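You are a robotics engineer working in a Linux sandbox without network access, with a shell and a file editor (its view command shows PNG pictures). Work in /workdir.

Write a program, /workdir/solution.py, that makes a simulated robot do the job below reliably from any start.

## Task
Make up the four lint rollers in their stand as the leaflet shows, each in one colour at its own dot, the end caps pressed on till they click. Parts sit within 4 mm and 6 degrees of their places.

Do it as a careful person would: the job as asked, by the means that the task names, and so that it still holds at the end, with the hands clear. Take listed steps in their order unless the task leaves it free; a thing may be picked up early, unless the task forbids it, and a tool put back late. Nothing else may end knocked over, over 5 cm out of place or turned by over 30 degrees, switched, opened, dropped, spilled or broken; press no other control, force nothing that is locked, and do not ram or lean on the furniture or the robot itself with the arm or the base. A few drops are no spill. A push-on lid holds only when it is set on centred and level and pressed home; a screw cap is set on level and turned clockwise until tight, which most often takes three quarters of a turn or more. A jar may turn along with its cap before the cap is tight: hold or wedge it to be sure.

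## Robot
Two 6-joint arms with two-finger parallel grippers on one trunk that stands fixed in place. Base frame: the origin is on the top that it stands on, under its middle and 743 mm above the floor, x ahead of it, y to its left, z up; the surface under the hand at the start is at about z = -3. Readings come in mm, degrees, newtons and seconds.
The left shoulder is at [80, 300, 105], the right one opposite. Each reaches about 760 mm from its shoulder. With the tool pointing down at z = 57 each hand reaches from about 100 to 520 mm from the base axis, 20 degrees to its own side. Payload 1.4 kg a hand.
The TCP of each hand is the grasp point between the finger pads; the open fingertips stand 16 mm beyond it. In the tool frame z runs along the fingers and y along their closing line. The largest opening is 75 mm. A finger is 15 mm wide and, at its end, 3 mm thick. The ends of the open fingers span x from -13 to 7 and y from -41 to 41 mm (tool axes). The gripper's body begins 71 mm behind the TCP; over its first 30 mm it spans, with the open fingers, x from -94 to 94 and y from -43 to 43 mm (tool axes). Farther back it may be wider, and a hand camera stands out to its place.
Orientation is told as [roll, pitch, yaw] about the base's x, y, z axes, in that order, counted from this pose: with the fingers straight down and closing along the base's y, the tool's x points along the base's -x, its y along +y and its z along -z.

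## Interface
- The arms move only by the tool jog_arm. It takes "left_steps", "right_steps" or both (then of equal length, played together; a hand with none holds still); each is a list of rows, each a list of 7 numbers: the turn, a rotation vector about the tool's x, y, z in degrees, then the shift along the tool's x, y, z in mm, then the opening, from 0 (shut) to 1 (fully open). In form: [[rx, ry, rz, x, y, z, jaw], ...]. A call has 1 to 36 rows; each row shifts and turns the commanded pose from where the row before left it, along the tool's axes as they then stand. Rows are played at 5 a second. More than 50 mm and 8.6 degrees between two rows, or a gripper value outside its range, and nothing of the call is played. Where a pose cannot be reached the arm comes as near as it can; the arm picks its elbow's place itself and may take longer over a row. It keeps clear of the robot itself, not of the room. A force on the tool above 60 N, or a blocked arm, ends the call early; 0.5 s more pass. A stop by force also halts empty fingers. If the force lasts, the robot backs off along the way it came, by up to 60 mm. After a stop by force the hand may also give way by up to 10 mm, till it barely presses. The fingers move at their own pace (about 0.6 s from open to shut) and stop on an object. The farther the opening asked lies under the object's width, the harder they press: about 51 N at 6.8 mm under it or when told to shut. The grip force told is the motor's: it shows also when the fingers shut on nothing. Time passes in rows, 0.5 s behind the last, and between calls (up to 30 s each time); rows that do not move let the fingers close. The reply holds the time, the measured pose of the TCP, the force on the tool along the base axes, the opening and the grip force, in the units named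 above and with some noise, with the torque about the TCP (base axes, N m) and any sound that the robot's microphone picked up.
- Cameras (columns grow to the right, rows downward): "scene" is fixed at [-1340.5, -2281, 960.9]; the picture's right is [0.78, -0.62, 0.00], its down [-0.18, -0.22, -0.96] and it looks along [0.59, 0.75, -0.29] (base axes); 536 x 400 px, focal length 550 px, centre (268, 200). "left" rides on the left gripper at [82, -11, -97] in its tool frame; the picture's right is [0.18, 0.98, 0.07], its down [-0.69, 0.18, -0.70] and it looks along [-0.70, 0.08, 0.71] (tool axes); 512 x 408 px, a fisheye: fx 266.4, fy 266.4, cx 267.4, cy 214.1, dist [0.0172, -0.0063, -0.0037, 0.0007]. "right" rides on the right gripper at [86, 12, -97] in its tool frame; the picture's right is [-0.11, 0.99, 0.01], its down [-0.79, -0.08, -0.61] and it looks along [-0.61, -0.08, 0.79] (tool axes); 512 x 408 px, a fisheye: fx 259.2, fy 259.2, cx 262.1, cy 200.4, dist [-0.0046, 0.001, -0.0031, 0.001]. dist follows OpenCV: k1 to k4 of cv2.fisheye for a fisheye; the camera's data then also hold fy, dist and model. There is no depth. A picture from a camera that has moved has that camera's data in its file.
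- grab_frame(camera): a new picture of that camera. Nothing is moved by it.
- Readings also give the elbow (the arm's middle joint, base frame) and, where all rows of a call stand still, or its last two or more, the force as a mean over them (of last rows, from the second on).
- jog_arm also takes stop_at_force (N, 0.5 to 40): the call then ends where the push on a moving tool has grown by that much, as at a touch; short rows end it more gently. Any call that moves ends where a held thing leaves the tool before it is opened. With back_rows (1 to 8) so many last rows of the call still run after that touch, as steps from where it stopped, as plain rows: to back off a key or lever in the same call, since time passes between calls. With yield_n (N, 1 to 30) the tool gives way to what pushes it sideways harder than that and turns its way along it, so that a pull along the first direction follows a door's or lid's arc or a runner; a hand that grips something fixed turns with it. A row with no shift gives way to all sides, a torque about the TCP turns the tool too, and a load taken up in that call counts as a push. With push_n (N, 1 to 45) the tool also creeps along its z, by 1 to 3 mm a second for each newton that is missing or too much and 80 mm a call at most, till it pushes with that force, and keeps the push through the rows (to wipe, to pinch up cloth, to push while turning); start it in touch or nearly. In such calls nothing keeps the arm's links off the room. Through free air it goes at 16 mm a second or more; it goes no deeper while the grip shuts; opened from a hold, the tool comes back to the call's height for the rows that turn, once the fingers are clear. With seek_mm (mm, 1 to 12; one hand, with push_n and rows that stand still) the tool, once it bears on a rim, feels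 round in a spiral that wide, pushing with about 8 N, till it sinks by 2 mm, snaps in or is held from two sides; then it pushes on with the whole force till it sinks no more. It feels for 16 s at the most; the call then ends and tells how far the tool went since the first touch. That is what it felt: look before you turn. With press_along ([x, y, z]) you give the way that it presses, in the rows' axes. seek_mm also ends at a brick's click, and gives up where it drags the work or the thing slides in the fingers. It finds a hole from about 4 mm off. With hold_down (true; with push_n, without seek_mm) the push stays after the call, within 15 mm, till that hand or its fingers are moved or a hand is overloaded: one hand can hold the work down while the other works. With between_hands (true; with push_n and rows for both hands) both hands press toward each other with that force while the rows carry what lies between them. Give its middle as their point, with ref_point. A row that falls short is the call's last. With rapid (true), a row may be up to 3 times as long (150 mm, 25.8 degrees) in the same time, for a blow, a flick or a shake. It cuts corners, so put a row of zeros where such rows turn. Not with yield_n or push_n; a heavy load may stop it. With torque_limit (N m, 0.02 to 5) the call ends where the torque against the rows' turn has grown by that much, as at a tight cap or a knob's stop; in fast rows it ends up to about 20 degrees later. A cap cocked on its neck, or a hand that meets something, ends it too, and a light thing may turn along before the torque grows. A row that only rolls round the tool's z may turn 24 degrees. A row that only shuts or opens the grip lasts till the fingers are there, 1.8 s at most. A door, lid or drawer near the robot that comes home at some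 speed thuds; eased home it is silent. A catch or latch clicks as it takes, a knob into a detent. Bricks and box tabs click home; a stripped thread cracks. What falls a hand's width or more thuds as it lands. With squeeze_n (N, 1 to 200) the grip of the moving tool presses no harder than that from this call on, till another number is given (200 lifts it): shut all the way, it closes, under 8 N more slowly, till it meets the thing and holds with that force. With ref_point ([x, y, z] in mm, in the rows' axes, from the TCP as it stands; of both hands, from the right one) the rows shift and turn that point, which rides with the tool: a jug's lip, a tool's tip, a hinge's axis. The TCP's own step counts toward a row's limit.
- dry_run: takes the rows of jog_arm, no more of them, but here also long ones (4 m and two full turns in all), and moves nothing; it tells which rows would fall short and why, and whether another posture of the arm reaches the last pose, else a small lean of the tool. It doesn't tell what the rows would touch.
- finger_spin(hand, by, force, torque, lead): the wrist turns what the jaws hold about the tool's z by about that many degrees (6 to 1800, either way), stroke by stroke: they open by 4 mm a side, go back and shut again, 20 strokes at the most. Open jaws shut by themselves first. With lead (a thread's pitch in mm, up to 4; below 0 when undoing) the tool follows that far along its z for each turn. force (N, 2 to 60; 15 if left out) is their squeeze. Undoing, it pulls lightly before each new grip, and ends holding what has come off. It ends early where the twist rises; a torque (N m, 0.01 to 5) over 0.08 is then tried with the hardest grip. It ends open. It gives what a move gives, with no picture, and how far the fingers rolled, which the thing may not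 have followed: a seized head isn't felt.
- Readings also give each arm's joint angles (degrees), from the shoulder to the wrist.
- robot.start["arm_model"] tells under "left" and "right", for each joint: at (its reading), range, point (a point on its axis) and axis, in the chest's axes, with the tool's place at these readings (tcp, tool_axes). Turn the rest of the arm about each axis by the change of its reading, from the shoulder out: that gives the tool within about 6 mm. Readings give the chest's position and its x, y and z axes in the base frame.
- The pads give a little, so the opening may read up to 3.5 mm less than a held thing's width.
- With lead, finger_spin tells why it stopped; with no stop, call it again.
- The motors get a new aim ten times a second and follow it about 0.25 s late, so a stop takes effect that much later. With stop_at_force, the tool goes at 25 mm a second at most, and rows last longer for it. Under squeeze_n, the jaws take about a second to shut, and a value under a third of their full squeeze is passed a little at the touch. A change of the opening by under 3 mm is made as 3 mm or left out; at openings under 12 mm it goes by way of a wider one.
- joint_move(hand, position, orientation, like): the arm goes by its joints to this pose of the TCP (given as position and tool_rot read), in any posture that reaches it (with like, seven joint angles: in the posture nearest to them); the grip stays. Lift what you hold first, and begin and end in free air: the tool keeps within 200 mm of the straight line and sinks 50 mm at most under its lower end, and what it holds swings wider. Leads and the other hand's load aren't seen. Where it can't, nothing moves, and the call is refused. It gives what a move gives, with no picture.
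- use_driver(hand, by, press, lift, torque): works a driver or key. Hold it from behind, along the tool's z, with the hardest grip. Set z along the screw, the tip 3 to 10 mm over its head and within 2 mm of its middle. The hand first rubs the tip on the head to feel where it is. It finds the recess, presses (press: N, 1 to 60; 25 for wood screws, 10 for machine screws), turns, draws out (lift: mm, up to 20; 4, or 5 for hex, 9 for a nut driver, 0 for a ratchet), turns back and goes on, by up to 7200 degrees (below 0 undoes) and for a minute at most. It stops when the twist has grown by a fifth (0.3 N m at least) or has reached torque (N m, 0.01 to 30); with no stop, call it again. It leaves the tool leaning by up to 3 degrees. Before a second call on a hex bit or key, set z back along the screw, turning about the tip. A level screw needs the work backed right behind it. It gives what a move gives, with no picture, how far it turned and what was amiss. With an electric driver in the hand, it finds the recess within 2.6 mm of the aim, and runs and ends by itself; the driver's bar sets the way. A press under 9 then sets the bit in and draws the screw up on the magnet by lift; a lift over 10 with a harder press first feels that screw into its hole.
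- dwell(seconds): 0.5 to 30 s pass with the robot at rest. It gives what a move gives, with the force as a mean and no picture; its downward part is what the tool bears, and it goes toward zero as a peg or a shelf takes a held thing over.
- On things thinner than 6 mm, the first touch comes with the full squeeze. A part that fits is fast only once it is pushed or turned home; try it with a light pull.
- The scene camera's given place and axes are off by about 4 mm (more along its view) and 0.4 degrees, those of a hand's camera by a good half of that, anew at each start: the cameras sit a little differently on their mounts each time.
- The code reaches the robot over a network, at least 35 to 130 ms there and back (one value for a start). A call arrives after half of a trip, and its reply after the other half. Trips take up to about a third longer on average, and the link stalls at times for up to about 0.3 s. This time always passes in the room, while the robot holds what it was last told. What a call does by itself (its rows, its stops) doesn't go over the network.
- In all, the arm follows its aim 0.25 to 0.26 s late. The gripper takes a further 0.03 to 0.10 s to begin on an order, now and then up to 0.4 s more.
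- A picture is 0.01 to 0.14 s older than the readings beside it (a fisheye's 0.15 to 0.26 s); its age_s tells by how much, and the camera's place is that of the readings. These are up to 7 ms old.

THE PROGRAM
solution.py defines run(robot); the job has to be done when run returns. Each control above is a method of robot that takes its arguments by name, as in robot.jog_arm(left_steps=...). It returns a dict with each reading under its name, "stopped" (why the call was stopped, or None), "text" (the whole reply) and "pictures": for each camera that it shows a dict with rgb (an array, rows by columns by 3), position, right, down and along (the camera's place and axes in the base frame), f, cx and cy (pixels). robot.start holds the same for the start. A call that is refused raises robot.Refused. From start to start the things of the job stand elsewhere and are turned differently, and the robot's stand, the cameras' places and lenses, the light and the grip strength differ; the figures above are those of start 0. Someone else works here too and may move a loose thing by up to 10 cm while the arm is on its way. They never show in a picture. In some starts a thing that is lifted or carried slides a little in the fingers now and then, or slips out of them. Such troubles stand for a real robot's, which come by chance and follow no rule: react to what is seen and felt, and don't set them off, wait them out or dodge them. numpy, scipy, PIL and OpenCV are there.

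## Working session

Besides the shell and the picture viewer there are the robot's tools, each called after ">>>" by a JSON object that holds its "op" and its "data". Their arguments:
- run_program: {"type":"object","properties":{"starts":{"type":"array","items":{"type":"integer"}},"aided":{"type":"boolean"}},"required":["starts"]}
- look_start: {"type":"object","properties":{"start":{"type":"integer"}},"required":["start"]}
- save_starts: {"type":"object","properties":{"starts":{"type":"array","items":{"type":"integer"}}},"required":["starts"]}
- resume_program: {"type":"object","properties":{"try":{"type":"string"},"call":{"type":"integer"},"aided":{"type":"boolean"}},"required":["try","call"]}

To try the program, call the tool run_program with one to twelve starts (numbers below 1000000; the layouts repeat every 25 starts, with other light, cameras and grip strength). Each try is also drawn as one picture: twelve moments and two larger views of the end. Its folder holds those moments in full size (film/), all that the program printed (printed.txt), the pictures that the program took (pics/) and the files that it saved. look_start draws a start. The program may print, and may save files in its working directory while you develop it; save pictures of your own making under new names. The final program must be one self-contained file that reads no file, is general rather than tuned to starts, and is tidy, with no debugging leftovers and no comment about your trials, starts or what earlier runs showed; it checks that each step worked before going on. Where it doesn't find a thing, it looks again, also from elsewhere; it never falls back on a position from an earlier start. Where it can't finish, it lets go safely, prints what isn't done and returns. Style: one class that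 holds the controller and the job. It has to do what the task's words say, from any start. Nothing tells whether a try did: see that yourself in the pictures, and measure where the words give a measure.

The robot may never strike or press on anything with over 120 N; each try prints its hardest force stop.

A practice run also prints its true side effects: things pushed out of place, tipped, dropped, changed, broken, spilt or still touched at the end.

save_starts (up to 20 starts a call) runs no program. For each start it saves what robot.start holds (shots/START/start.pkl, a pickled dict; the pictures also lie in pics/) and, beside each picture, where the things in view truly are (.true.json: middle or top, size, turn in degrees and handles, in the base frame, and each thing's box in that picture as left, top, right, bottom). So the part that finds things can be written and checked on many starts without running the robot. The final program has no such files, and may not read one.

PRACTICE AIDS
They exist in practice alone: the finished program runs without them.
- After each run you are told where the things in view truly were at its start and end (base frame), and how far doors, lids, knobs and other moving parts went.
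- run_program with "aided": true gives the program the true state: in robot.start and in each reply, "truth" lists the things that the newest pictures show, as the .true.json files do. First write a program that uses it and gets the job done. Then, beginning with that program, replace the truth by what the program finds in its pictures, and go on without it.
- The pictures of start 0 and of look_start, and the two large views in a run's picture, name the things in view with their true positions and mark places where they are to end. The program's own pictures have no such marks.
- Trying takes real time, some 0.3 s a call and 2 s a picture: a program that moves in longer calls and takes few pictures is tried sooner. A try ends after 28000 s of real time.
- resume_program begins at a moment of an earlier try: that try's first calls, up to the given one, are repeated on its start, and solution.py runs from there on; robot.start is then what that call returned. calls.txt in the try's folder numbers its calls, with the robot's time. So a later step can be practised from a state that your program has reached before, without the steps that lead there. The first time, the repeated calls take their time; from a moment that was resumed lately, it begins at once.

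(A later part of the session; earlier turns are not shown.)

```bash
cd /workdir && ls && wc -l src/*.py && cat src/c_belief.py
```

```text
base.py
build.py
cam0.py
dev.py
dr.py
e1.py
ed.py
fake.py
fake2.py
kfit.py
kfit2.py
kin0.py
lay.py
lg.sh
main.py
mk.sh
mont.py
ortho.py
pics
runs
sfm.py
shots
show.py
slides.py
smoke.py
solution.py
src
st.py
start0
t1.py
t10.py
t100.py
t101.py
t11.py
t12.py
t13.py
t14.py
t15.py
t16.py
t17.py
t18.py
t19.py
t2.py
t20.py
t21.py
t22.py
t23.py
t24.py
t25.py
t26.py
t27.py
t28.py
t29.py
t3.py
t30.py
t31.py
t32.py
t33.py
t34.py
t35.py
t36.py
t37.py
t38.py
t39.py
t4.py
t40.py
t41.py
t42.py
t43.py
t44.py
t45.py
t46.py
t47.py
t48.py
t49.py
t5.py
t50.py
t51.py
t52.py
t6.py
t60.py
t61.py
t62.py
t63.py
t64.py
t65.py
t66.py
t67.py
t68.py
t69.py
t7.py
t70.py
t71.py
t72.py
t73.py
t74.py
t75.py
t76.py
t77.py
t78.py
t79.py
t8.py
t80.py
t81.py
t82.py
t83.py
t84.py
t85.py
t86.py
t87.py
t88.py
t89.py
t9.py
t90.py
t91.py
t92.py
t93.py
t94.py
t95.py
t96.py
t97.py
t98.py
t99.py
tmp
tt.sh
w_dev.py
w_fr.py
w_g2.py
w_guard.py
w_lag.py
w_survey.py
why.py
zoom.py
   367 src/a_geometry.py
   384 src/b_vision.py
   560 src/c_belief.py
   364 src/d_motion.py
   291 src/e_plan.py
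   366 src/f_job.py
  2332 total
# ---------------------------------------------------------------------------------------------------- the job

# The filter holds both arms' errors, the bench's height, the kit's scale and then six values for each thing.
BENCH, SCALE = 2 * len(ARM_ERRORS), 2 * len(ARM_ERRORS) + 1

# How much a thing may shift and turn when it is brushed, by how it rests.
GIVE = {"standing": [2, 2, 0.02, 0.02, 0.02, 0.7], "lying": [2, 2, 0.7, 0.7, 0.7, 1.5],
        "held": [1.5, 0.3, 1.5, 0.5, 3, 0.5], "socketed": [0.5, 0.5, 0.05, 0.8, 0.8, 0],
        "threaded": [0.5, 0.5, 0.1, 0.5, 0.5, 0]}
LANDING = {"standing": [1.5, 1.5, 9, 0.02, 0.02, 0], "lying": [3, 3, 2, 1.5, 1.5, 2],
           "socketed": [0.8, 0.8, 2, 1.2, 1.2, 0], "threaded": [0.6, 0.6, 2, 0.5, 0.5, 0]}

# For each kind of part, in the leaflet's order: the height of its seat, how far above that it starts to engage, how
# much lower it is surely in, how much higher it arrives, how well it has to be lined up, how far it may slide down by
# itself, how far the fingers back off from it, how hard they hold it and what it weighs.
ORDER = ("handle", "ring", "core", "refill", "cap")
DISCS, TUBES = ("ring", "cap"), ("core", "refill")
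SEAT_HEIGHT = dict(zip(ORDER, (11.8, 91, 101.5, 101.3, 205.2)))
ENTRY = dict(zip(ORDER, (29.4, 120, 109.5, 99.9, 5.8)))
ENTERED = dict(zip(ORDER, (6.8, 4.5, 4.5, 4.5, 2.4)))
ARRIVAL = dict(zip(ORDER, (22, 22, 18, 28, 18)))
LINE_UP = dict(zip(ORDER, (1.2, 1.1, 1.1, 0.7, 0.9)))
SLIDES = dict(zip(ORDER, ([0, 10, 16], [10, 20, 30, 40, 50, 65, 80], [0, 20, 40, 60], [0, 20, 40, 60], [0])))
BACK_OFF = dict(zip(ORDER, (50, 50, 65, 65, 35)))
SQUEEZE = dict(zip(ORDER, (35, 30, 25, 18, 30)))
WEIGHT = dict(zip(ORDER, (0.3, 0.12, 0.3, 0.3, 0.12)))
PUSHES = np.arange(4, 53, 4.0)
GRASP_ROOM, RELEASE_ROOM, ELBOW_ROOM, LIFT, BERTH, WORK_WIDTH = 22, 16, 132, 46, 32, 1240
EASY, SETBACKS = 2.2, 16

# The first pictures: the arm's swing to its own side, the tool's reach and height, its tilt and its turn.
SURVEY = ((0, 310, 160, 0, 15), (33, 290, 160, 0, -20), (35, 185, 160, 0, 5), (-3, 175, 160, 0, 15),
          (-42, 175, 160, 0, 0), (-72, 200, 160, 0, -10), (-70, 300, 160, 0, -15), (-58, 370, 165, 5, 25),
          (-38, 280, 160, 0, -15), (-30, 270, 225, 22, 10), (-24, 380, 170, 8, 20))
SEARCH = [(x, y, 0) for y in (120, 280, -30, -190, 400, -380, -540) for x in (120, 280, 440, 590)
          if x < 500 or y > 0]

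# Directions in the tool frame in which a hand camera sees past its own fingers.
GLANCES = unit(np.array([[-0.45, 0, 1], [-0.45, -0.45, 1], [-0.45, 0.45, 1], [-0.9, 0, 1]]))


class RollerJob:
    """Controls both arms, keeps track of the parts and makes up the rollers."""

    def __init__(self, robot):
        self.robot = robot
        self.reading = robot.start
        self.random = np.random.default_rng(0)
        self.arms = {}
        for index, hand in enumerate(SIDE):
            p, R = self.read_pose(hand)
            picture = robot.start["pictures"][hand]
            axes = Rotation.from_matrix(np.column_stack([picture[key] for key in ("right", "down", "along")]))
            self.arms[hand] = Record(
                kind="arm", hand=hand, slot=index * len(ARM_ERRORS), errors=ARM_ERRORS.copy(), held=None,
                mount=(R.T @ (picture["position"] - p), R.T @ axes.as_matrix()), q=joint_angles(AS_READ[hand], p, R),
                opening=FULL_OPENING, jaw=FULL_OPENING, aim=None, command=None, slack=np.zeros(6), watched=None,
                palettes=[], failures=[], lag=LAG.copy(), lag_covariance=LAG_SPREAD[:, None] ** 2 * np.eye(4))
        self.bench, self.scale, self.clicked, self.attempt = -3.0, 1.0, False, None
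        self.covariance = np.diag(np.r_[ARM_SPREAD, ARM_SPREAD, 6, 0.06] ** 2)
        self.things, self.boxes, self.trays, self.stand = [], [], [], None
        self.bare, self.foreign = (np.full(BENCH_GRID.shape[:2], share, np.float32) for share in (UNSEEN, 0))

    # ------------------------------------------------------------------------------------------ what is believed

    def read_pose(self, hand):
        R = Rotation.from_euler("xyz", self.reading[hand + "_tool_rot"], degrees=True).as_matrix()
        return np.array(self.reading[hand + "_position"]), R @ TOOL_DOWN

    def take_reading(self, reading):
        """Adopt a reply's readings. What was known of an arm's errors in its last posture fades as it moves."""
        self.reading = reading
        for arm in self.arms.values():
            q = joint_angles(AS_READ[arm.hand], *self.read_pose(arm.hand))
            moved = np.where(np.abs(q - arm.q).max() > 0.15, q - arm.q, 0)
            kept, span = np.exp(-length(moved) / 10), slice(arm.slot + PLAY.start, arm.slot + STRAY.stop)
            arm.errors[PLAY.start:STRAY.stop] *= kept
            self.covariance[span] *= kept
            self.covariance[:, span] *= kept
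            self.doubt(arm, np.sqrt(1 - kept ** 2))
            arm.slack = np.clip(arm.slack + moved / 0.13, -1, 1)
            arm.q, arm.opening = q, reading[arm.hand + "_opening"]

    def doubt(self, arm, times):
        """Become less sure of the errors that an arm has in its present posture."""
        span = slice(arm.slot + PLAY.start, arm.slot + STRAY.stop)
        self.covariance[span, span] += np.diag(ARM_SPREAD[PLAY.start:STRAY.stop] * times) ** 2

    @staticmethod
    def error_weights(arm, q):
        """How much each of an arm's joint errors counts in a posture."""
        torques = gravity_torques(arm_chain(arm, q))
        backlash = np.clip(torques * [0, 0, 0, 16, 16, 16] - arm.slack, -1, 1)
        return np.array([np.ones(6), torques, backlash, np.ones(6)])

    def joint_errors(self, arm, q):
        return np.sum(self.error_weights(arm, q) * arm.errors[:PLAY.stop].reshape(4, 6), 0)

    def pose(self, body):
        """The believed pose of an arm's tool or of a thing; None stands for the base."""
        if body is None:
            return np.zeros(3), np.eye(3)
        if body.kind == "arm":
            chain = arm_chain(body, self.posture(body))
            return chain.p, chain.R
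        p, R = self.pose(body.parent)
        return p + R @ body.p, R @ body.R

    @staticmethod
    def camera_mount(arm):
        error = arm.errors[MOUNT]
        return arm.mount[0] + error[:3], rotation(error[3:]) @ arm.mount[1]

    def place_view(self, view):
        """Give a picture the believed pose of its camera."""
        (p, R), mount = self.pose(view.arm), self.camera_mount(view.arm)
        view.p, view.R = p + R @ mount[0], R @ mount[1]

    def sensitivity(self, body, point):
        """How a point on an arm's tool or on a thing shifts and turns with each value of the filter."""
        if body is None:
            return np.zeros((6, len(self.covariance)))
        if body.kind == "arm":
            M = self.sensitivity(None, point)
            jacobian = arm_jacobian(arm_chain(body, self.posture(body)), point)
            M[:, body.slot:body.slot + PLAY.stop] = np.tile(jacobian, 4) * self.error_weights(body, body.q).ravel()
            M[:3, body.slot + STRAY.start:body.slot + STRAY.stop] = np.eye(3)
            M[:, body.slot + BASE.start:body.slot + BASE.stop] = twist_map(SHOULDER[body.hand], np.eye(3), point)
            return M
        M = self.sensitivity(body.parent, point)
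        M[:, body.slot:body.slot + 6] = twist_map(self.pose(body)[0], self.pose(body.parent)[1], point)
        return M

    def seen_sensitivity(self, view, thing):
        """The same for a thing as a camera sees it, with the kit's scale as a seventh row."""
        point, mount = self.pose(thing)[0], view.arm.slot + MOUNT.start
        M = self.sensitivity(thing, point) - self.sensitivity(view.arm, point)
        M[:, mount:mount + 6] -= twist_map(view.p, self.pose(view.arm)[1], point)
        return np.vstack([M, np.eye(len(self.covariance))[SCALE]])

    def forget(self, slot, spread):
        span = slice(slot, slot + len(spread))
        self.covariance[span] = self.covariance[:, span] = 0
        self.covariance[span, span] = np.diag(np.square(spread))

    @staticmethod
    def give(thing):
        """The ways, as columns, in which a thing may shift and turn by itself; a held one turns about the TCP."""
        return twist_map(thing.p * (thing.rest != "held"), np.eye(3), thing.p) * GIVE[thing.rest]

    def loosen(self, thing, times=1.0):
        span = slice(thing.slot, thing.slot + 6)
        self.covariance[span, span] += self.give(thing) @ self.give(thing).T * times ** 2

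    def surprise(self, H, miss, noise):
        return miss @ np.linalg.solve(H @ self.covariance @ H.T + noise, miss)

    def correct(self, H, miss, noise):
        """One step of the Kalman filter."""
        gain = np.linalg.solve(H @ self.covariance @ H.T + noise, H @ self.covariance).T
        step = gain @ miss
        self.covariance -= gain @ H @ self.covariance
        self.covariance = (self.covariance + self.covariance.T) / 2
        self.bench += step[BENCH]
        self.scale += step[SCALE]
        for arm in self.arms.values():
            arm.errors += step[arm.slot:arm.slot + len(ARM_ERRORS)]
        for thing in self.things:
            thing.p = thing.p + step[thing.slot:thing.slot + 3]
            thing.R = rotation(step[thing.slot + 3:thing.slot + 6]) @ thing.R

    def put(self, thing, rest, parent, p, R, spread):
        """Believe that a thing rests this way on a parent, at about this pose in the base frame."""
        origin, axes = self.pose(parent)
        thing.rest, thing.parent, thing.p, thing.R, thing.missed = rest, parent, axes.T @ (p - origin), axes.T @ R, 0
        thing.seat, thing.home = None, False
        self.forget(thing.slot, spread)
        if rest == "standing":
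            H = np.zeros((1, len(self.covariance)))
            H[0, thing.slot + 2], H[0, BENCH] = 1, -1
            self.correct(H, np.array([self.bench - thing.p[2]]), np.array([[0.01]]))

    def add_thing(self, kind, colour):
        thing = Record(kind=kind, colour=colour, slot=len(self.covariance), rest=None, parent=None, p=np.zeros(3),
                       R=np.eye(3), seat=None, home=False, missed=0, last_place=None)
        self.covariance = np.pad(self.covariance, (0, 6))
        self.things.append(thing)
        return thing

    def located(self):
        """The things whose place is known; the rollers' parts are lost along with their stand."""
        return [thing for thing in self.things if thing.rest and (self.stand.rest or not thing.seat)]

    # ------------------------------------------------------------------------------------------ seeing

    def visible(self, view, thing, points):
        """Which points of a thing neither the robot nor another thing hides in a picture."""
        clear = sample(view.lit, pixels_of(view, points), cv2.INTER_NEAREST) > 0
        for arm in self.arms.values():
            p, R = self.pose(arm)
            for corners in gripper_pieces(arm.opening):
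                clear &= ~hidden_by_piece(corners, (view.p - p) @ R, (points - p) @ R, 0 if thing is arm.held else 2)
            balls = HAND_BALLS[:0] if arm is view.arm else gripper_balls(0, arm.mount[0])[:-2 * len(FINGER_BALLS)]
            centres, radii = arm_balls(arm, self.posture(arm)[None], balls)
            clear &= ~hidden_by_balls(centres[0], radii, view.p, points)
        for centre, R, half in self.boxes:
            eye, local = (view.p - centre) @ R + X * half, (points - centre) @ R + X * half
            crossing = eye + (local - eye) * eye[0] / (eye[0] - local[:, :1])
            clear &= (local[:, 0] * eye[0] > 0) | (np.abs(crossing) > half).any(1)
        for other in self.located():
            if other is not thing:
                p, R = self.pose(other)
                eye, local = (view.p - p) @ R / self.scale, (points - p) @ R / self.scale
                for profile, place, _ in solids_of(other):
                    half = profile.max(0) * [1, 0.5]
                    near = clear & hidden_by_balls((place + Z * half[1])[None], length(half) + 9, eye, local)
                    if near.any():
                        clear[near] = ~hidden_by_solid(profile, eye - place, local[near] - place)
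        return clear

    def expected_edges(self, view, thing, change=np.zeros(7)):
        """The visible outline of a thing whose pose and scale are changed a little, and how it moves with them."""
        p, R = self.pose(thing)
        p, R, scale = p + change[:3], rotation(change[3:6]) @ R, self.scale + change[6]
        eye, rows = (view.p - p) @ R / scale, []
        for profile, place, tint in solids_of(thing):
            spacing = max(1.6, length(eye - place - Z * profile[:, 1].mean()) * 3 / view.lens["f"])
            points, tangents, outward, creases = outline(profile, eye - place, spacing, tint == "grey")
            across = unit(np.cross(tangents, points + place - eye))
            across *= np.sign(np.sum(across * outward, 1))[:, None]
            open_view = ~hidden_by_solid(profile, eye - place, points + 0.15 * across)
            rows.append(np.column_stack([(points + place) @ R.T * scale + p, tangents @ R.T, across @ R.T, creases,
                                         np.full(len(points), TINTS.index(tint))])[open_view])
        rows = np.vstack(rows)
        whole = len(rows)
        rows = rows[self.visible(view, thing, rows[:, :3])]
        points = rows[:, :3]
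        pixels = pixels_of(view, points)
        rates = np.stack([(pixels_of(view, points + 0.01 * axis) - pixels) / 0.01 for axis in (X, Y, Z)], -1)
        normals = unit(np.einsum("nij,nj->ni", rates, rows[:, 3:6]))[:, ::-1] * [1, -1]
        normals *= np.sign(np.einsum("ni,nij,nj->n", normals, rates, rows[:, 6:9]))[:, None]
        pull = np.einsum("ni,nij->nj", normals, rates)
        jacobian = np.column_stack([pull, np.cross(points - p, pull) * DEGREE, np.sum(pull * (points - p), 1) / scale])
< truncated lines 385-440 >
...held" and thing is not view.arm.held
            if afar or slack < 1 or fit.support < 0.62 or fit.share < 0.45 or fit.count < 23:
                painted = thing.colour in COLOURS and own_paint(view, self.expected_edges(view, thing)).mean() > 0.5
                return None if fit.share < 0.6 or len(fit.found) < 30 or painted else False
            self.loosen(thing, slack)
        self.correct(H, miss, noise * max(1, self.surprise(H, miss, noise) / 12) ** 2)
        return True

    def picture(self, arm):
        view = develop(self.robot.grab_frame(camera=arm.hand)["pictures"][arm.hand], self.camera_mount(arm),
                       arm.opening, arm.palettes)
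        view.arm, view.reading, view.slack = arm, self.reading, arm.slack
        self.place_view(view)
        return view

    def study(self, view):
        """Track all things in a picture, those that are best known first, and note what was seen of each.

        Where several are off their places, it may be the camera that is. What is off even so has shifted by itself.
        """
        things = sorted(self.located(), key=lambda thing: np.trace(self.covariance[thing.slot:, thing.slot:][:3, :3]))
        view.seen = {thing.slot: self.track(view, thing, 0.3) for thing in things}
        if sum(view.seen[thing.slot] is False and not thing.missed for thing in things) >= 2:
            self.doubt(view.arm, 7)
            if self.stand.rest:
                self.loosen(self.stand)
            things.sort(key=lambda thing: not view.seen[thing.slot])
            view.seen = {thing.slot: self.track(view, thing, 0.3) for thing in things}
        for thing in self.located():
            seen = view.seen[thing.slot] = view.seen[thing.slot] or self.track(view, thing, 3)
            thing.missed = 0 if seen else thing.missed + (seen is False)
        for thing in self.located()[::-1]:
            carried = [view.seen[other.slot] for other in self.located() if other.parent is thing]
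            if True in carried:
                view.seen[thing.slot], thing.missed = True, 0
            elif False in carried and view.seen[thing.slot] is None:
                thing.missed += 1
        self.place_view(view)
        return view

    def look(self, arm):
        return self.study(self.picture(arm))

    def revisit(self, views):
        """Yield earlier pictures, each with the arms believed to stand as they then did."""
        now, slacks = self.reading, [arm.slack for arm in self.arms.values()]
        for view in views:
            self.take_reading(view.reading)
            view.arm.slack = view.slack
            self.place_view(view)
            yield view
        self.take_reading(now)
        for arm, slack in zip(self.arms.values(), slacks):
            arm.slack = slack

    # ------------------------------------------------------------------------------------------ finding the parts

    def rough_calibration(self, views):
        """Find the arms' joint offsets and the bench's height from the coloured discs that several pictures show."""
        blobs = [blob for view in views for blob in round_blobs(view)]
        arms = list(self.arms.values())
        for tolerance in (40, 15):
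            groups = [best for best, *_ in gather_blobs(blobs, self.bench, tolerance).values() if len(best.blobs) > 1]
            if len(groups) < 3:
                return
            heights = np.array([group.place[2] - self.bench for group in groups])
            sights = {arm.hand: [] for arm in arms}
            for view in self.revisit(views):
                q = view.arm.q + self.joint_errors(view.arm, view.arm.q) - view.arm.errors[OFFSET]
                sights[view.arm.hand] += [[i, *q, *view.arm.mount[1] @ pixel_rays(view.lens, blob.centre)]
                                          for i, group in enumerate(groups) for blob in group.blobs
                                          if blob.view is view]

            def misses(x):
                places = np.column_stack([x[19:].reshape(-1, 2), heights + x[18]])
                out = [[(x[18] + 3) / 6]]
                for arm, errors in zip(arms, x[:18].reshape(2, 9)):
                    rows = np.array(sights[arm.hand]).reshape(-1, 10)
                    chain = arm_chain(arm, rows[:, 1:7] + errors[:6])
                    lines = np.einsum("ni,nij->nj", places[rows[:, 0].astype(int)] - chain.p, chain.R)
                    out += [(unit(lines - arm.mount[0] - errors[6:]) - rows[:, 7:]).ravel() / 0.006,
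                            errors / np.r_[ARM_SPREAD[OFFSET], ARM_SPREAD[MOUNT][:3]]]
                return np.concatenate(out)

            start = np.r_[np.zeros(18), self.bench, np.ravel([group.place[:2] for group in groups])]
            x = least_squares(misses, start, loss="soft_l1", f_scale=1.5, x_scale="jac", max_nfev=60).x
            self.bench = x[18]
            for arm, errors in zip(arms, x[:18].reshape(2, 9)):
                arm.errors[OFFSET], arm.errors[MOUNT][:3] = errors[:6], errors[6:]
                if len(sights[arm.hand]) > 10:
                    self.forget(arm.slot, np.minimum(ARM_SPREAD[OFFSET], 0.5))
            list(self.revisit(views))
        self.forget(BENCH, [2.0])

    def find_stand(self, views, groups):
        """Place the stand by its row of four dots; the sockets are on the side where its plate is wider."""
        dots = row_of_dots(groups)
        if dots is None:
            return
        middle = dots.mean(0)
        along = unit(np.linalg.svd(dots - middle)[2][0] * [1, 1, 0])
        shares, _ = tint_shares(views, middle[2])
        plate = [on_map(shares["bench"], dots + side * 40 * np.cross(Z, along)) for side in (1, -1)]
        along *= 1 if plate[0].sum() > plate[1].sum() else -1
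        if self.stand.order is None:
            self.scale = np.ptp(dots @ along) / (3 * SOCKET_PITCH)
            self.forget(SCALE, [0.01])
        self.stand.order = [COLOURS[i] for i in np.argsort(dots @ along)]
        R = np.column_stack([along, np.cross(Z, along), Z])
        foot = middle * [1, 1, 0] + Z * self.bench - R[:, 1] * DOT_ROW * self.scale
        self.put(self.stand, "standing", None, foot, R, [3, 3, 9, 0.02, 0.02, 1])

    def evidence(self, thing, rest, p, R, views):
        """Suppose a missing thing at a place, and tell by how much more than is needed its outline shows there."""
        tilt = 5 if thing.kind in DISCS else 1.7
        spread = [3, 3, 9, 0.02, 0.02, 0] if rest == "standing" else [4, 4, 2, tilt, tilt, tilt]
        self.put(thing, rest, None, p, R, spread)
        sightings = []
        for view in self.revisit(nearest(views, p)):
            fit = self.fit_outline(view, thing, 0)
            if fit and fit.share > 0.5:
                sightings.append((fit.support, lightness(view, fit.edge)))
        thing.rest = None
        if not sightings or (thing.kind != "handle" and on_map(self.foreign, p[None])[0] > 0.35):
            return -1
        support, light = np.median(sightings, 0)
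        needed = 0.55 if thing.kind == "handle" else 0.85 if thing.colour == "grey" and len(sightings) == 1 else 0.65
        return support - needed - 0.3 * np.clip({"core": light - 1.3, "refill": 1.3 - light}.get(thing.kind, 0), 0, 1)

    def confirm(self, thing, rest, p, R, views):
        """Try a place for a missing thing, and keep it only if the pictures bear it out."""
        thing.rest = rest if self.evidence(thing, rest, p, R, views) >= 0 else None
        return bool(thing.rest)

    def vacant(self, place):
        """Whether a place lies in the robot's part of the bench and is taken by nothing that is known."""
        point = place[None] * [1, 1, 0] + Z * (self.bench + 5)
        shapes = [entry for arm in self.arms.values() for entry in self.surroundings(arm).shapes]
        return abs(place[1]) < WORK_WIDTH / 2 and all(distance(point, *shape)[0] > 8 for distance, shape, _ in shapes
                                                      if not any(shape is tray for tray in self.trays))

    def missing(self, *kinds):
        return [thing for thing in self.things if not thing.rest and (thing.kind in kinds or not kinds)]

    def find_handles(self, views):
        """Look for handles at the height at which they lie on their tray, and then on the bench."""
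        for height in self.bench + np.array([25, 12]) * self.scale:
            shares = self.missing("handle") and tint_shares(views, height)[0]
            for thing in self.missing("handle"):
                line = lying_handle(shares[thing.colour], self.scale)
                if line:
                    self.confirm(thing, "lying", line[0] + Z * height, align(Z, line[1]), views)

    def find_tubes(self, views):
        """Look for cores and refills that stand, the clearest first, and then for those that have fallen over."""
        def possible(place):
            return on_map(self.bare, place[None])[0] > 0.5 and self.vacant(place)

        claims = [(kind, foot) for kind, foot in upright_tubes(views, self.bench, self.scale)[:80]
                  if self.missing(kind) and possible(foot)][:8 + 3 * len(self.missing(*TUBES))]
        merits = [self.evidence(self.missing(kind)[0], "standing", foot, np.eye(3), views) for kind, foot in claims]
        for merit, (kind, foot) in sorted(zip(merits, claims), key=lambda pair: -pair[0]):
            if merit >= 0 and self.missing(kind) and self.vacant(foot):
                self.confirm(self.missing(kind)[0], "standing", foot, np.eye(3), views)
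        for thing in self.missing(*TUBES):
            patches = lying_tubes(self.unexplained(views), thing.kind, self.bench, self.scale)[:40]
            for foot, axis in [(foot, axis) for foot, axis in patches if possible(foot + 50 * axis)][:3]:
                if self.confirm(thing, "lying", *self.home_in(thing, (foot, align(Z, axis)), views), views):
                    break

    def unexplained(self, views):
        """The pictures without the things that are known."""
        known = [hull for thing in self.located() for hull in self.hulls(thing)]
        return [without(view, known, self.boxes) for view in self.revisit(views)]

    def home_in(self, thing, pose, views):
        """Of the poses near a guess that single pictures suggest for a lying part, the one that fits them all best."""
        def fits(pose, spread):
            self.put(thing, "lying", None, *pose, spread)
            return list(filter(None, [self.fit_outline(view, thing, 0) for view in self.revisit(views)]))

        views = nearest(views, pose[0])[:5]
        for _ in range(2):
            poses = []
            for fit in fits(pose, [8, 8, 4, 5, 5, 7]):
                H, miss, noise = fit.measurement
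                step = (self.covariance @ H.T @ np.linalg.solve(H @ self.covariance @ H.T + noise, miss))[thing.slot:]
                if fit.support > 0.55 and fit.share > 0.3:
                    poses.append((pose[0] + step[:3], rotation(step[3:6]) @ pose[1]))
            if not poses:
                break
            pose = max(poses + [pose], key=lambda pose: sum(fit.support * fit.share for fit in fits(pose, np.ones(6))))
        return pose

    def find_discs(self, views, groups):
        """Give rings and caps the places of their blobs. As they can look alike, the best attested go first."""
        claims = [(thing, group) for thing in self.missing(*DISCS)
                  for group in groups.get((thing.kind, thing.colour), [])]
        for thing, group in sorted(claims, key=lambda claim: -len(claim[1].blobs)):
            foot = group.place * [1, 1, 0] + Z * self.bench
            if thing.rest or any(length(self.pose(other)[0] - foot) < 22 for other in self.located()):
                continue
            top = self.top_side(thing, group.place, Z, nearest(views, foot))
            if top[2] != (1 if thing.kind == "ring" else -1):
                self.confirm(thing, "standing", foot, np.eye(3), views)

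    def top_side(self, disc, middle, axis, views):
        """The direction along a disc's axis that leads away from the face with the hole; zero if none is seen."""
        votes = 0
        for view in self.revisit(views):
            facing = unit(view.p - middle) @ axis
            face = (middle + np.sign(facing) * axis * HEIGHT[disc.kind] / 2
                    + DISC_MIDDLE @ align(Z, axis).T[:2] * RADIUS[disc.kind])
            hole = shows_hole(view, pixels_of(view, face))
            if abs(facing) > (0.2 if hole else 0.38) and self.visible(view, disc, face[::5, ::5].reshape(-1, 3)).all():
                votes += facing ** 3 * (-2 if hole else 1)
        return axis * np.sign(votes)

    def find_tumbled(self, thing, views):
        """Look for a coloured part that may lean, lie on something, stand on its rim or be upside down."""
        known = [hull for other in self.located() for hull in self.hulls(other)]
        for cell in peaks(cv2.GaussianBlur(tint_shares(views, self.bench + 15)[0][thing.colour], (0, 0), 5), 0.4)[:8]:
            start = BENCH_GRID[cell] + Z * (self.bench + 15)
            showing = [view for view in self.revisit(nearest(views, start)) if self.visible(view, thing, start[None])[0]]
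            if len(showing) < 3 or any(cylinder_distance(start, *hull) < 0 for hull in known):
                continue
            middle, axis = tumbled_pose(showing, thing, start, self.bench, self.scale, self.random)
            if thing.kind == "cap" and self.top_side(thing, middle, axis, showing) @ axis < 0:
                axis = -axis
            foot = middle - axis * HEIGHT[thing.kind] / 2 * self.scale
            apart = all(cylinder_distance(middle, *hull) > 0 for hull in known)
            if apart and self.confirm(thing, "lying", foot, align(Z, axis), showing):
                return

    def find_missing(self, views):
        """Search pictures for all things whose place isn't known; gives those that are found."""
        sought = self.missing()
        groups = gather_blobs([blob for view in self.revisit(views) for blob in round_blobs(view)], self.bench, 12)
        if not self.stand.rest:
            self.find_stand(views, groups)
        self.find_handles(views)
        if self.missing(*TUBES):
            self.find_tubes(views)
        self.find_discs(views, groups)
        for thing in self.missing("handle", *DISCS):
            self.find_tumbled(thing, views)
        return [thing for thing in sought if thing.rest]

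    def locate_missing(self, views):
        """Find what is missing in some pictures, and measure it in each."""
        found = self.find_missing(views)
        for view in self.revisit(views):
            for thing in found:
                self.track(view, thing, 0)

    def list_parts(self):
        self.stand = self.add_thing("stand", "black")
        self.stand.order, self.stand.slid = None, False
        for kind in ORDER:
            for colour in COLOURS:
                self.add_thing(kind, "grey" if kind in TUBES else colour)
```

```bash
cd /workdir && cat src/d_motion.py
```

```text
    # ------------------------------------------------------------------------------------------ keeping clear

    def hulls(self, thing):
        """Cylinders (start, end, radius) that cover a thing."""
        p, R = self.pose(thing)
        if thing.kind == "stand":
            pieces = [(socket_place(i), socket_place(i) + Z * HEIGHT["socket"], RADIUS["socket"]) for i in range(4)]
        elif thing.kind == "handle":
            pieces = [(0 * Z, Z * GRIP_LENGTH, RADIUS["handle"]), (Z * GRIP_LENGTH, Z * HEIGHT["handle"], ROD_RADIUS)]
        else:
            pieces = [(0 * Z, Z * HEIGHT[thing.kind], RADIUS[thing.kind])]
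        return [(p + R @ start * self.scale, p + R @ end * self.scale, radius * self.scale)
                for start, end, radius in pieces]

    def middle(self, thing):
        return np.mean([hull[:2] for hull in self.hulls(thing)], (0, 1))

    def tool_balls(self, arm):
        """Balls that cover an arm's gripper and what it holds, in the tool frame."""
        p, R = self.pose(arm)
        balls = []
        for start, end, radius in self.hulls(arm.held) if arm.held else []:
            rim = turn(2, np.linspace(0, 360, int(radius / 2.5), endpoint=False)) @ X @ self.pose(arm.held)[1].T
            for middle in np.linspace(start, end, 2 + int(length(end - start) / 18)):
                balls += [[*(middle + spoke * (radius - 3) - p) @ R, 4] for spoke in rim]
        return np.vstack([*balls, gripper_balls(max(arm.opening, arm.jaw), arm.mount[0])])

    def surroundings(self, arm, near=(), other_postures=None):
        """What an arm has to keep clear of. At work its fingers may come up to the things that are named as near."""
        other = self.arms[OTHER[arm.hand]]
        postures = self.posture(other)[None] if other_postures is None else np.reshape(other_postures, (-1, 6))
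        centres, radii = arm_balls(other, postures, self.tool_balls(other))
        shapes = [(cylinder_distance, piece, False) for piece in MAST]
        shapes += [(box_distance, box, False) for box in self.boxes] + [(box_distance, box, True) for box in self.trays]
        shapes += [(box_distance, (foot, np.eye(3), FOOT_HALF), True) for foot in FOOT.values()]
        shapes.append((cylinder_distance, (FOOT[other.hand], SHOULDER[other.hand] + Z * 50, 65), False))
        for thing in self.things:
            if thing.rest not in (None, "held"):
                shapes += [(cylinder_distance, hull, thing.slot in near) for hull in self.hulls(thing)]
        if self.stand.rest:
            shapes.append((box_distance, (*self.pose(self.stand), STAND_HALF * [1, 1, 2] * self.scale), False))
        return Record(shapes=shapes, centres=centres.reshape(-1, 3), radii=np.tile(radii, len(postures)) + 8)

    def clearance(self, arm, q, tool_balls, around, at_work=False):
        """The least distance, for each posture, between an arm and its surroundings, itself included."""
        centres, radii = arm_balls(arm, q, tool_balls)
        base, _, _, hand = LINK_ENDS
        own = body_gap(arm.hand, centres, radii)
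        if (own < 40).any():
            as_read = arm_balls(AS_READ[arm.hand], q[own < 40] - self.joint_errors(arm, q[own.argmin()]), tool_balls)
            own[own < 40] = np.minimum(own[own < 40] + 4, body_gap(arm.hand, *as_read))
        wrist = np.sum((centres[:, hand - 1] - SHOULDER[arm.hand]) * turn(2, q[:, 0])[..., 0], 1) - 50
        centres, radii = centres[:, base:], radii[base:]
        fingers = at_work * 999.0 * (np.arange(len(radii)) >= len(radii) - 2 * len(FINGER_BALLS))
        gaps = (centres[..., 2] - radii - self.bench) * (1 if at_work else 0.4) + radii + fingers
        if len(around.radii):
            gaps = np.minimum(gaps, ball_gaps(centres, around.centres[None], around.radii))
        middles = centres.mean(0)
        spread = length(centres - middles).max(0) + radii + 40
        for distance, shape, near in around.shapes:
            close = distance(middles, *shape) < spread
            if close.any():
                gaps[:, close] = np.minimum(gaps[:, close], distance(centres[:, close], *shape) + near * fingers[close])
        return np.min([(gaps - radii).min(1), own, wrist], 0)

    def link_up(self, arm, ends, gaps_along):
        """Any postures that lead from one end to the other through free air, found by two random trees; else None."""
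        def grow(tree, target):
            branch = min(tree, key=lambda branch: length((branch[-1] - target) * JOINT_REACH))
            line, spare = gaps_along(branch[-1], target, 20 if count < 120 else 10)
            blocked = np.flatnonzero(spare[0] < 0)
            tree.append(branch + [line[int(blocked[0] * 0.7)] if len(blocked) else target])
            return not len(blocked)

        trees, count = ([[ends[0]]], [[ends[1]]]), 0
        if grow(trees[0], ends[1]):
            return list(ends)
        for count in range(450):
            spread = self.random.uniform(20, 200 + count) / JOINT_REACH
            target = self.random.normal(ends[0] + (ends[1] - ends[0]) * self.random.beta(0.5, 0.5), spread)
            grow(trees[count % 2], np.clip(target, *joint_limits(arm)))
            if grow(trees[1 - count % 2], trees[count % 2][-1][-1]):
                return trees[0][-1] + trees[1][-1][-2::-1]
        return None

    def route(self, arm, goal):
        """Postures that lead an arm to the goal by a short way that gives all things a wide berth; else None."""
        balls, around = self.tool_balls(arm), self.surroundings(arm)
        ends = np.array([self.posture(arm), goal])
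        tight = self.clearance(arm, ends, balls, around) - 2

        def gaps_along(a, b, margin):
            """Postures on a leg, and by how much their clearance exceeds what is needed and what is wished for."""
            line = np.linspace(a, b, 2 + int(length((b - a) * JOINT_REACH) / 10))
            ways = length((line[:, None] - ends) * JOINT_REACH)
            levels = [np.minimum(most, (tight + rise * ways).min(1)) for most, rise in ((margin, 0.15), (BERTH, 0.25))]
            return line, self.clearance(arm, line, balls, around) - np.array(levels)

        def cost(a, b):
            needed, wished = gaps_along(a, b, 10)[1]
            return 15 + np.sum(1 - np.minimum(wished / 4, 0) ** 3 + 1e4 * (needed < 0))

        path = self.link_up(arm, ends, gaps_along)
        costs = [cost(*leg) for leg in pairwise(path or [])]
        for count in range(160):
            if sum(costs) < length((goal - ends[0]) * JOINT_REACH) / 10 + 25 + count:
                break
            i, j = np.sort(self.random.choice(len(path), 2, replace=False))
            k, spread = self.random.integers(i, j), self.random.uniform(0, 60) / JOINT_REACH
            via = self.random.normal(path[k] + (path[k + 1] - path[k]) * self.random.beta(0.5, 0.5), spread)
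            detour = [path[i], np.clip(via, *joint_limits(arm)), path[j]][::2 if j > i + 1 and count % 4 == 0 else 1]
            new = [cost(*leg) for leg in pairwise(detour)]
            if sum(new) < sum(costs[i:j]):
                path[i:j + 1], costs[i:j] = detour, new
        return path

    # ------------------------------------------------------------------------------------------ moving

    def posture(self, arm):
        """The joint angles that an arm is believed to have truly."""
        return arm.q + self.joint_errors(arm, arm.q)

    def anchor(self, arm):
        """Command an arm to where it is, so that its commanded pose is known."""
        arm.aim, arm.command = self.read_pose(arm.hand), arm.q
        try:
            self.take_reading(self.robot.joint_move(hand=arm.hand, position=self.reading[arm.hand + "_position"],
                                                    orientation=self.reading[arm.hand + "_tool_rot"]))
        except self.robot.Refused:
            arm.lag_covariance[:, 3, 3] += 0.5

    def play(self, arm, commands, **options):
        """Send joint commands to an arm, as rows of steps of its tool that are rounded as the robot rounds them."""
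        waiting, rows = list(np.clip(commands, *JOINT_STOPS)), []
        while waiting:
            (p, R), chain = arm.aim, arm_chain(AS_READ[arm.hand], waiting[0])
            swing, shift = rotation_vector(R.T @ chain.R).round(2), ((chain.p - p) @ R).round(1)
            if length(swing) > 8.4 or length(shift) > 48:
                waiting.insert(0, (arm.command + waiting[0]) / 2)
            else:
                rows.append(np.r_[swing, shift, arm.jaw / FULL_OPENING].tolist())
                arm.aim, arm.command = (p + R @ shift, R @ rotation(swing)), waiting.pop(0)
        for first in range(0, len(rows), 36):
            self.take_reading(self.robot.jog_arm(**{arm.hand + "_steps": rows[first:first + 36]}, **options))
            self.clicked |= any(sound in self.reading["text"] for sound in ("click", "snap"))
            if self.reading["stopped"]:
                reason = self.reading["stopped"]
                self.anchor(arm)
                self.anchor(self.arms[OTHER[arm.hand]])
                raise RuntimeError(reason)
        if arm.held and arm.opening < arm.width - 6:
            raise RuntimeError(f"the {arm.held.colour} {arm.held.kind} has slipped out of the fingers")
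        if "out of reach" in self.reading["text"]:
            self.anchor(arm)

    def drive(self, arm, path, free=True):
        """Follow true postures, with the commands ahead by the joints' lag, which is learnt in free air."""
        start, at, way, commands = arm.q, arm.q, np.zeros(6), []
        for posture in path:
            goal = posture - self.joint_errors(arm, posture)
            turned = (np.abs(goal - at) > 0.08) & (np.sign(goal - at) != way)
            start, way = np.where(turned, at, start), np.where(turned, np.sign(goal - at), way)
            at = np.where(way * (goal - at) > 0, goal, at)
            chain = arm_chain(arm, at)
            torques = gravity_torques(chain)
            causes = np.column_stack([way, way * np.abs(torques), torques, np.ones(6)])
            payload = WEIGHT[arm.held.kind] if arm.held else 0
            commands.append(at + np.sum(arm.lag * causes, 1) + deflection(chain, chain.p, Z * payload))
        self.play(arm, commands + commands[-1:])
        if free:
            spread = np.einsum("jab,jb->ja", arm.lag_covariance, causes)
            telling = (np.abs(at - start) > 0.4) & (np.abs(at - arm.q) < 1.2) & (arm.command == commands[-1])
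            gain = spread * (telling / (np.sum(spread * causes, 1) + 0.2 ** 2))[:, None]
            arm.lag += gain * (at - arm.q)[:, None]
            arm.lag_covariance += (0.04 * LAG_SPREAD[:, None]) ** 2 * np.eye(4) - gain[:, :, None] * spread[:, None]

    def withdraw(self, arm):
        """Raise an arm clear of the work, on its own side."""
        swing = 15 * SIDE[arm.hand]
        p = SHOULDER[arm.hand] + turn(2, swing) @ [270, 0, 215]
        self.travel(arm, joint_angles(arm, p, tool_axes(swing, 42)), precedence=False)

    def travel(self, arm, goal, precedence=True):
        """Take an arm to a posture through free air; if it has precedence, the other arm makes way where it must."""
        if joint_room(arm, goal) < -6:
            raise RuntimeError(f"a pose is out of the {arm.hand} arm's reach")
        path = self.route(arm, goal)
        if path is None and precedence:
            self.withdraw(self.arms[OTHER[arm.hand]])
            path = self.route(arm, goal)
        if path is None:
            raise RuntimeError(f"the {arm.hand} arm finds no free way")
        arm.watched = None
        for a, b in zip(path, path[1:]):
            chain = arm_chain(arm, np.linspace(a, b, 9))
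            swing = length(rotation_vector(chain.R[1:] @ chain.R[:-1].transpose(0, 2, 1)))
            rows = 8 * max(length(np.diff(chain.p, axis=0)).max() / 42, swing.max() / 8, np.abs(b - a).max() / 80)
            self.drive(arm, a + (b - a) * eased(rows)[:, None])
            p, R = self.pose(arm)
            if length(p - chain.p[-1]) > 18 or length(rotation_vector(R @ chain.R[-1].T)) > 4.5:
                self.anchor(arm)
                self.drive(arm, self.posture(arm) + (a - self.posture(arm)) * eased(rows)[:, None], free=False)
                self.stand.missed = 2
                raise RuntimeError(f"the {arm.hand} arm was held up on its way")

    def glide(self, arm, p, R, step=10.0, free=True):
        """Move the tool to a pose along a straight line."""
        here, axes = self.pose(arm)
        swing = rotation_vector(R @ axes.T)
        shares = eased(max(length(p - here), 3 * length(swing)) / step)[:, None]
        path = joint_angles(arm, here + (p - here) * shares, rotation(swing * shares) @ axes)
        if joint_room(arm, path).min() < -6:
            raise RuntimeError(f"a pose is out of the {arm.hand} arm's reach")
        self.drive(arm, path, free)

    def settle(self, arm, p, R, tolerance, point=np.zeros(3)):
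        """Bring the tool to a pose in free air and nudge it till a point of it is within the tolerance; else False."""
        for count in range(7):
            self.glide(arm, p, R)
            here, axes = self.pose(arm)
            miss = length((here - p + (axes - R) @ point) * [1, 1, 0.7])
            if miss < tolerance * (1 + count / 6):
                break
        return miss < tolerance + 3

    def set_jaws(self, arm, opening, squeeze=200):
        arm.jaw = min(opening, FULL_OPENING)
        self.play(arm, [arm.command] * 2, squeeze_n=squeeze)

    # ------------------------------------------------------------------------------------------ looking around

    def viewpoint(self, arm, target, distance, elevation, across, other_postures=None, depth=0):
        """Put a camera where it sees a point, and this deep below it, well and from the side of a direction."""
        headings, tilts, ranges, glances = (grid.ravel() for grid in np.meshgrid(
            np.arange(-180, 180, 15) + self.random.uniform(0, 15), np.arange(0, 70, 10),
            distance * np.array([0.8, 1.0, 1.3, 1.7, 2.2]), range(len(GLANCES))))
        R = tool_axes(headings, tilts)
        sight = np.einsum("nij,nj->ni", R, GLANCES[glances])
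        eyes = target - sight * ranges[:, None]
        q = joint_angles(arm, eyes - R @ arm.mount[0], R)
        cost = (np.abs(np.log(ranges / distance)) + np.abs(np.degrees(np.arcsin(-sight[:, 2])) - elevation) / 50
                + np.array([0, 0.14, 0.14, 0.5])[glances] + length((q - arm.q) * JOINT_REACH) / 1500
                + 1.5 * (sight @ unit(across)) ** 2)
        able = (joint_room(arm, q) > 4) & (np.minimum(eyes, eyes - R @ arm.mount[0])[:, 2] > self.bench + 150)
        order = np.flatnonzero(able)[np.argsort(cost[able])][:400]
        around = self.surroundings(arm, other_postures=other_postures)
        berth = 24 if self.stand.rest and not self.stand.missed else 38
        for first in range(0, len(order), 40):
            batch = order[first:first + 40]
            good = self.clearance(arm, q[batch], gripper_balls(FULL_OPENING, arm.mount[0]), around) > berth
            lines = np.linspace(eyes[batch], target - 45 * sight[batch], 16, axis=1)
            good &= ball_gaps(lines, around.centres[None], around.radii).min(1) > -4
            lines -= np.linspace(0 * Z, depth * Z, 16)
            for shape_distance, shape, _ in around.shapes:
                good &= shape_distance(lines, *shape).min(1) > 0
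            if good.any():
                arm.jaw = FULL_OPENING
                self.travel(arm, q[batch[good][0]])
                arm.watched = target
                return True
        return False

    def still_picture(self, arm):
        self.play(arm, [arm.command])
        return self.picture(arm)

    def survey(self):
        """Picture the bench from above what may stand on it, and find the parts, the tray and the leaflets."""
        self.list_parts()
        unknown = [(np.array([500, 0, 0]), np.eye(3), np.array([370, 900, 105])),
                   (np.array([500, 0, -50]), turn(1, 31), np.array([80, 900, 420]))]
        self.boxes, views = unknown, []
        for arm in self.arms.values():
            self.anchor(arm)
            self.drive(arm, self.posture(arm) - eased(1)[:, None] * [0, 3, 3, 0, 0, 0])
        for arm in self.arms.values():
            arm.jaw = 0
            for swing, reach, height, tilt, twist in SURVEY:
                swing *= SIDE[arm.hand]
                p = SHOULDER[arm.hand] * [1, 1, 0] + turn(2, swing) @ [reach, 0, height]
                self.travel(arm, joint_angles(arm, p, tool_axes(swing + twist * SIDE[arm.hand], tilt)))
                views.append(self.still_picture(arm))
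                arm.palettes.append(views[-1].palette)
        self.map_bench(views)
        self.search(views)

    def map_bench(self, views):
        """Find the parts, the bare bench, the leaflets, the handles' tray and the trays of other work."""
        self.boxes = []
        self.rough_calibration(views)
        self.locate_missing(views)
        if self.missing(*TUBES):
            for thing in self.located():
                thing.rest = None if thing.kind in TUBES else thing.rest
            self.locate_missing(views)
        views = self.unexplained(views)
        shares, seen = tint_shares(views, self.bench)
        self.bare = cv2.blur(np.where(seen > 0, shares["bench"], np.float32(UNSEEN)), (35, 35))
        self.foreign = cv2.blur(shares["wood"], (41, 41))
        self.boxes = leaflet_boxes(views, self.bench)
        for thing in self.located():
            if thing.kind == "handle" and thing.p[2] > self.bench + 18:
                middle = thing.p + thing.R[:, 2] * HEIGHT["handle"] / 2 * self.scale - Z * 24
                self.trays.append((middle, align(X, unit(thing.R[:, 2] * [1, 1, 0])), np.array([130, 45, 18])))
                tray = box_distance(BENCH_GRID, *self.trays[-1]) < 15
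                self.bare[tray], self.foreign[tray] = UNSEEN, 0

    def look_at(self, place, earlier=None):
        """A studied picture of a place, from another side than an earlier picture; None if no camera gets a view."""
        def remoteness(arm):
            return abs(length(place - SHOULDER[arm.hand]) - 330) + (150 if earlier and arm is earlier.arm else 0)

        across = place - earlier.p if earlier else self.random.normal(size=3) * [1, 1, 0]
        for arm in sorted(self.arms.values(), key=remoteness):
            if self.viewpoint(arm, place, 250, self.random.uniform(45, 75), across):
                return self.study(self.still_picture(arm))
        return None

    def follow_up(self, views):
        """Look for what is missing in the last pictures, and from two more sides at each thing that shows there."""
        count, leads = 5 if self.stand.rest else 30, []
        for thing in self.find_missing(views[-count:]):
            leads.append(self.middle(thing))
            thing.rest = None
        for place in leads:
            for _ in range(2):
                views += filter(None, [self.look_at(place, views[-1])])
            self.locate_missing(views[-count:])

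    def lose(self, thing):
        """Note that a thing is no longer where it was; the rollers' parts keep their places on a lost stand."""
        thing.last_place = self.middle(thing) * [1, 1, 0]
        thing.rest = thing.seat = None

    def recheck(self, thing):
        """Look again for a thing that was missed. The stand and what it carries count as lost only if plainly gone."""
        fixed, view = bool(thing.seat) or thing is self.stand, None
        thing.missed = 1 if fixed else 3
        for _ in range(4 if fixed else 1):
            view = self.look_at(self.middle(thing) + Z * 60 * (thing is self.stand), view)
            if not thing.missed:
                return
            if thing is self.stand and thing.missed == 2:
                self.loosen(thing, 6)
        if thing.missed >= 3:
            self.lose(thing)
        thing.missed = 0

    def search(self, earlier=()):
        """Find the things that have gone missing: where they were, round about there, and all over the bench."""
        for thing in self.located():
            if thing.missed >= 2 and (self.stand.rest or not thing.seat):
                self.recheck(thing)
        places = [thing.last_place + turn(2, 137.5 * k) @ X * 60 * np.sqrt(k)
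                  for k in range(7) for thing in self.missing() if thing.last_place is not None]
        views = list(earlier)
        for place in places + [np.array(spot, float) for spot in 2 * SEARCH]:
            if not self.missing():
                return
            views += filter(None, [self.look_at(place)])
            self.follow_up(views)
        if self.missing():
            raise RuntimeError("not found: " + ", ".join(f"{thing.colour} {thing.kind}" for thing in self.missing()))
```

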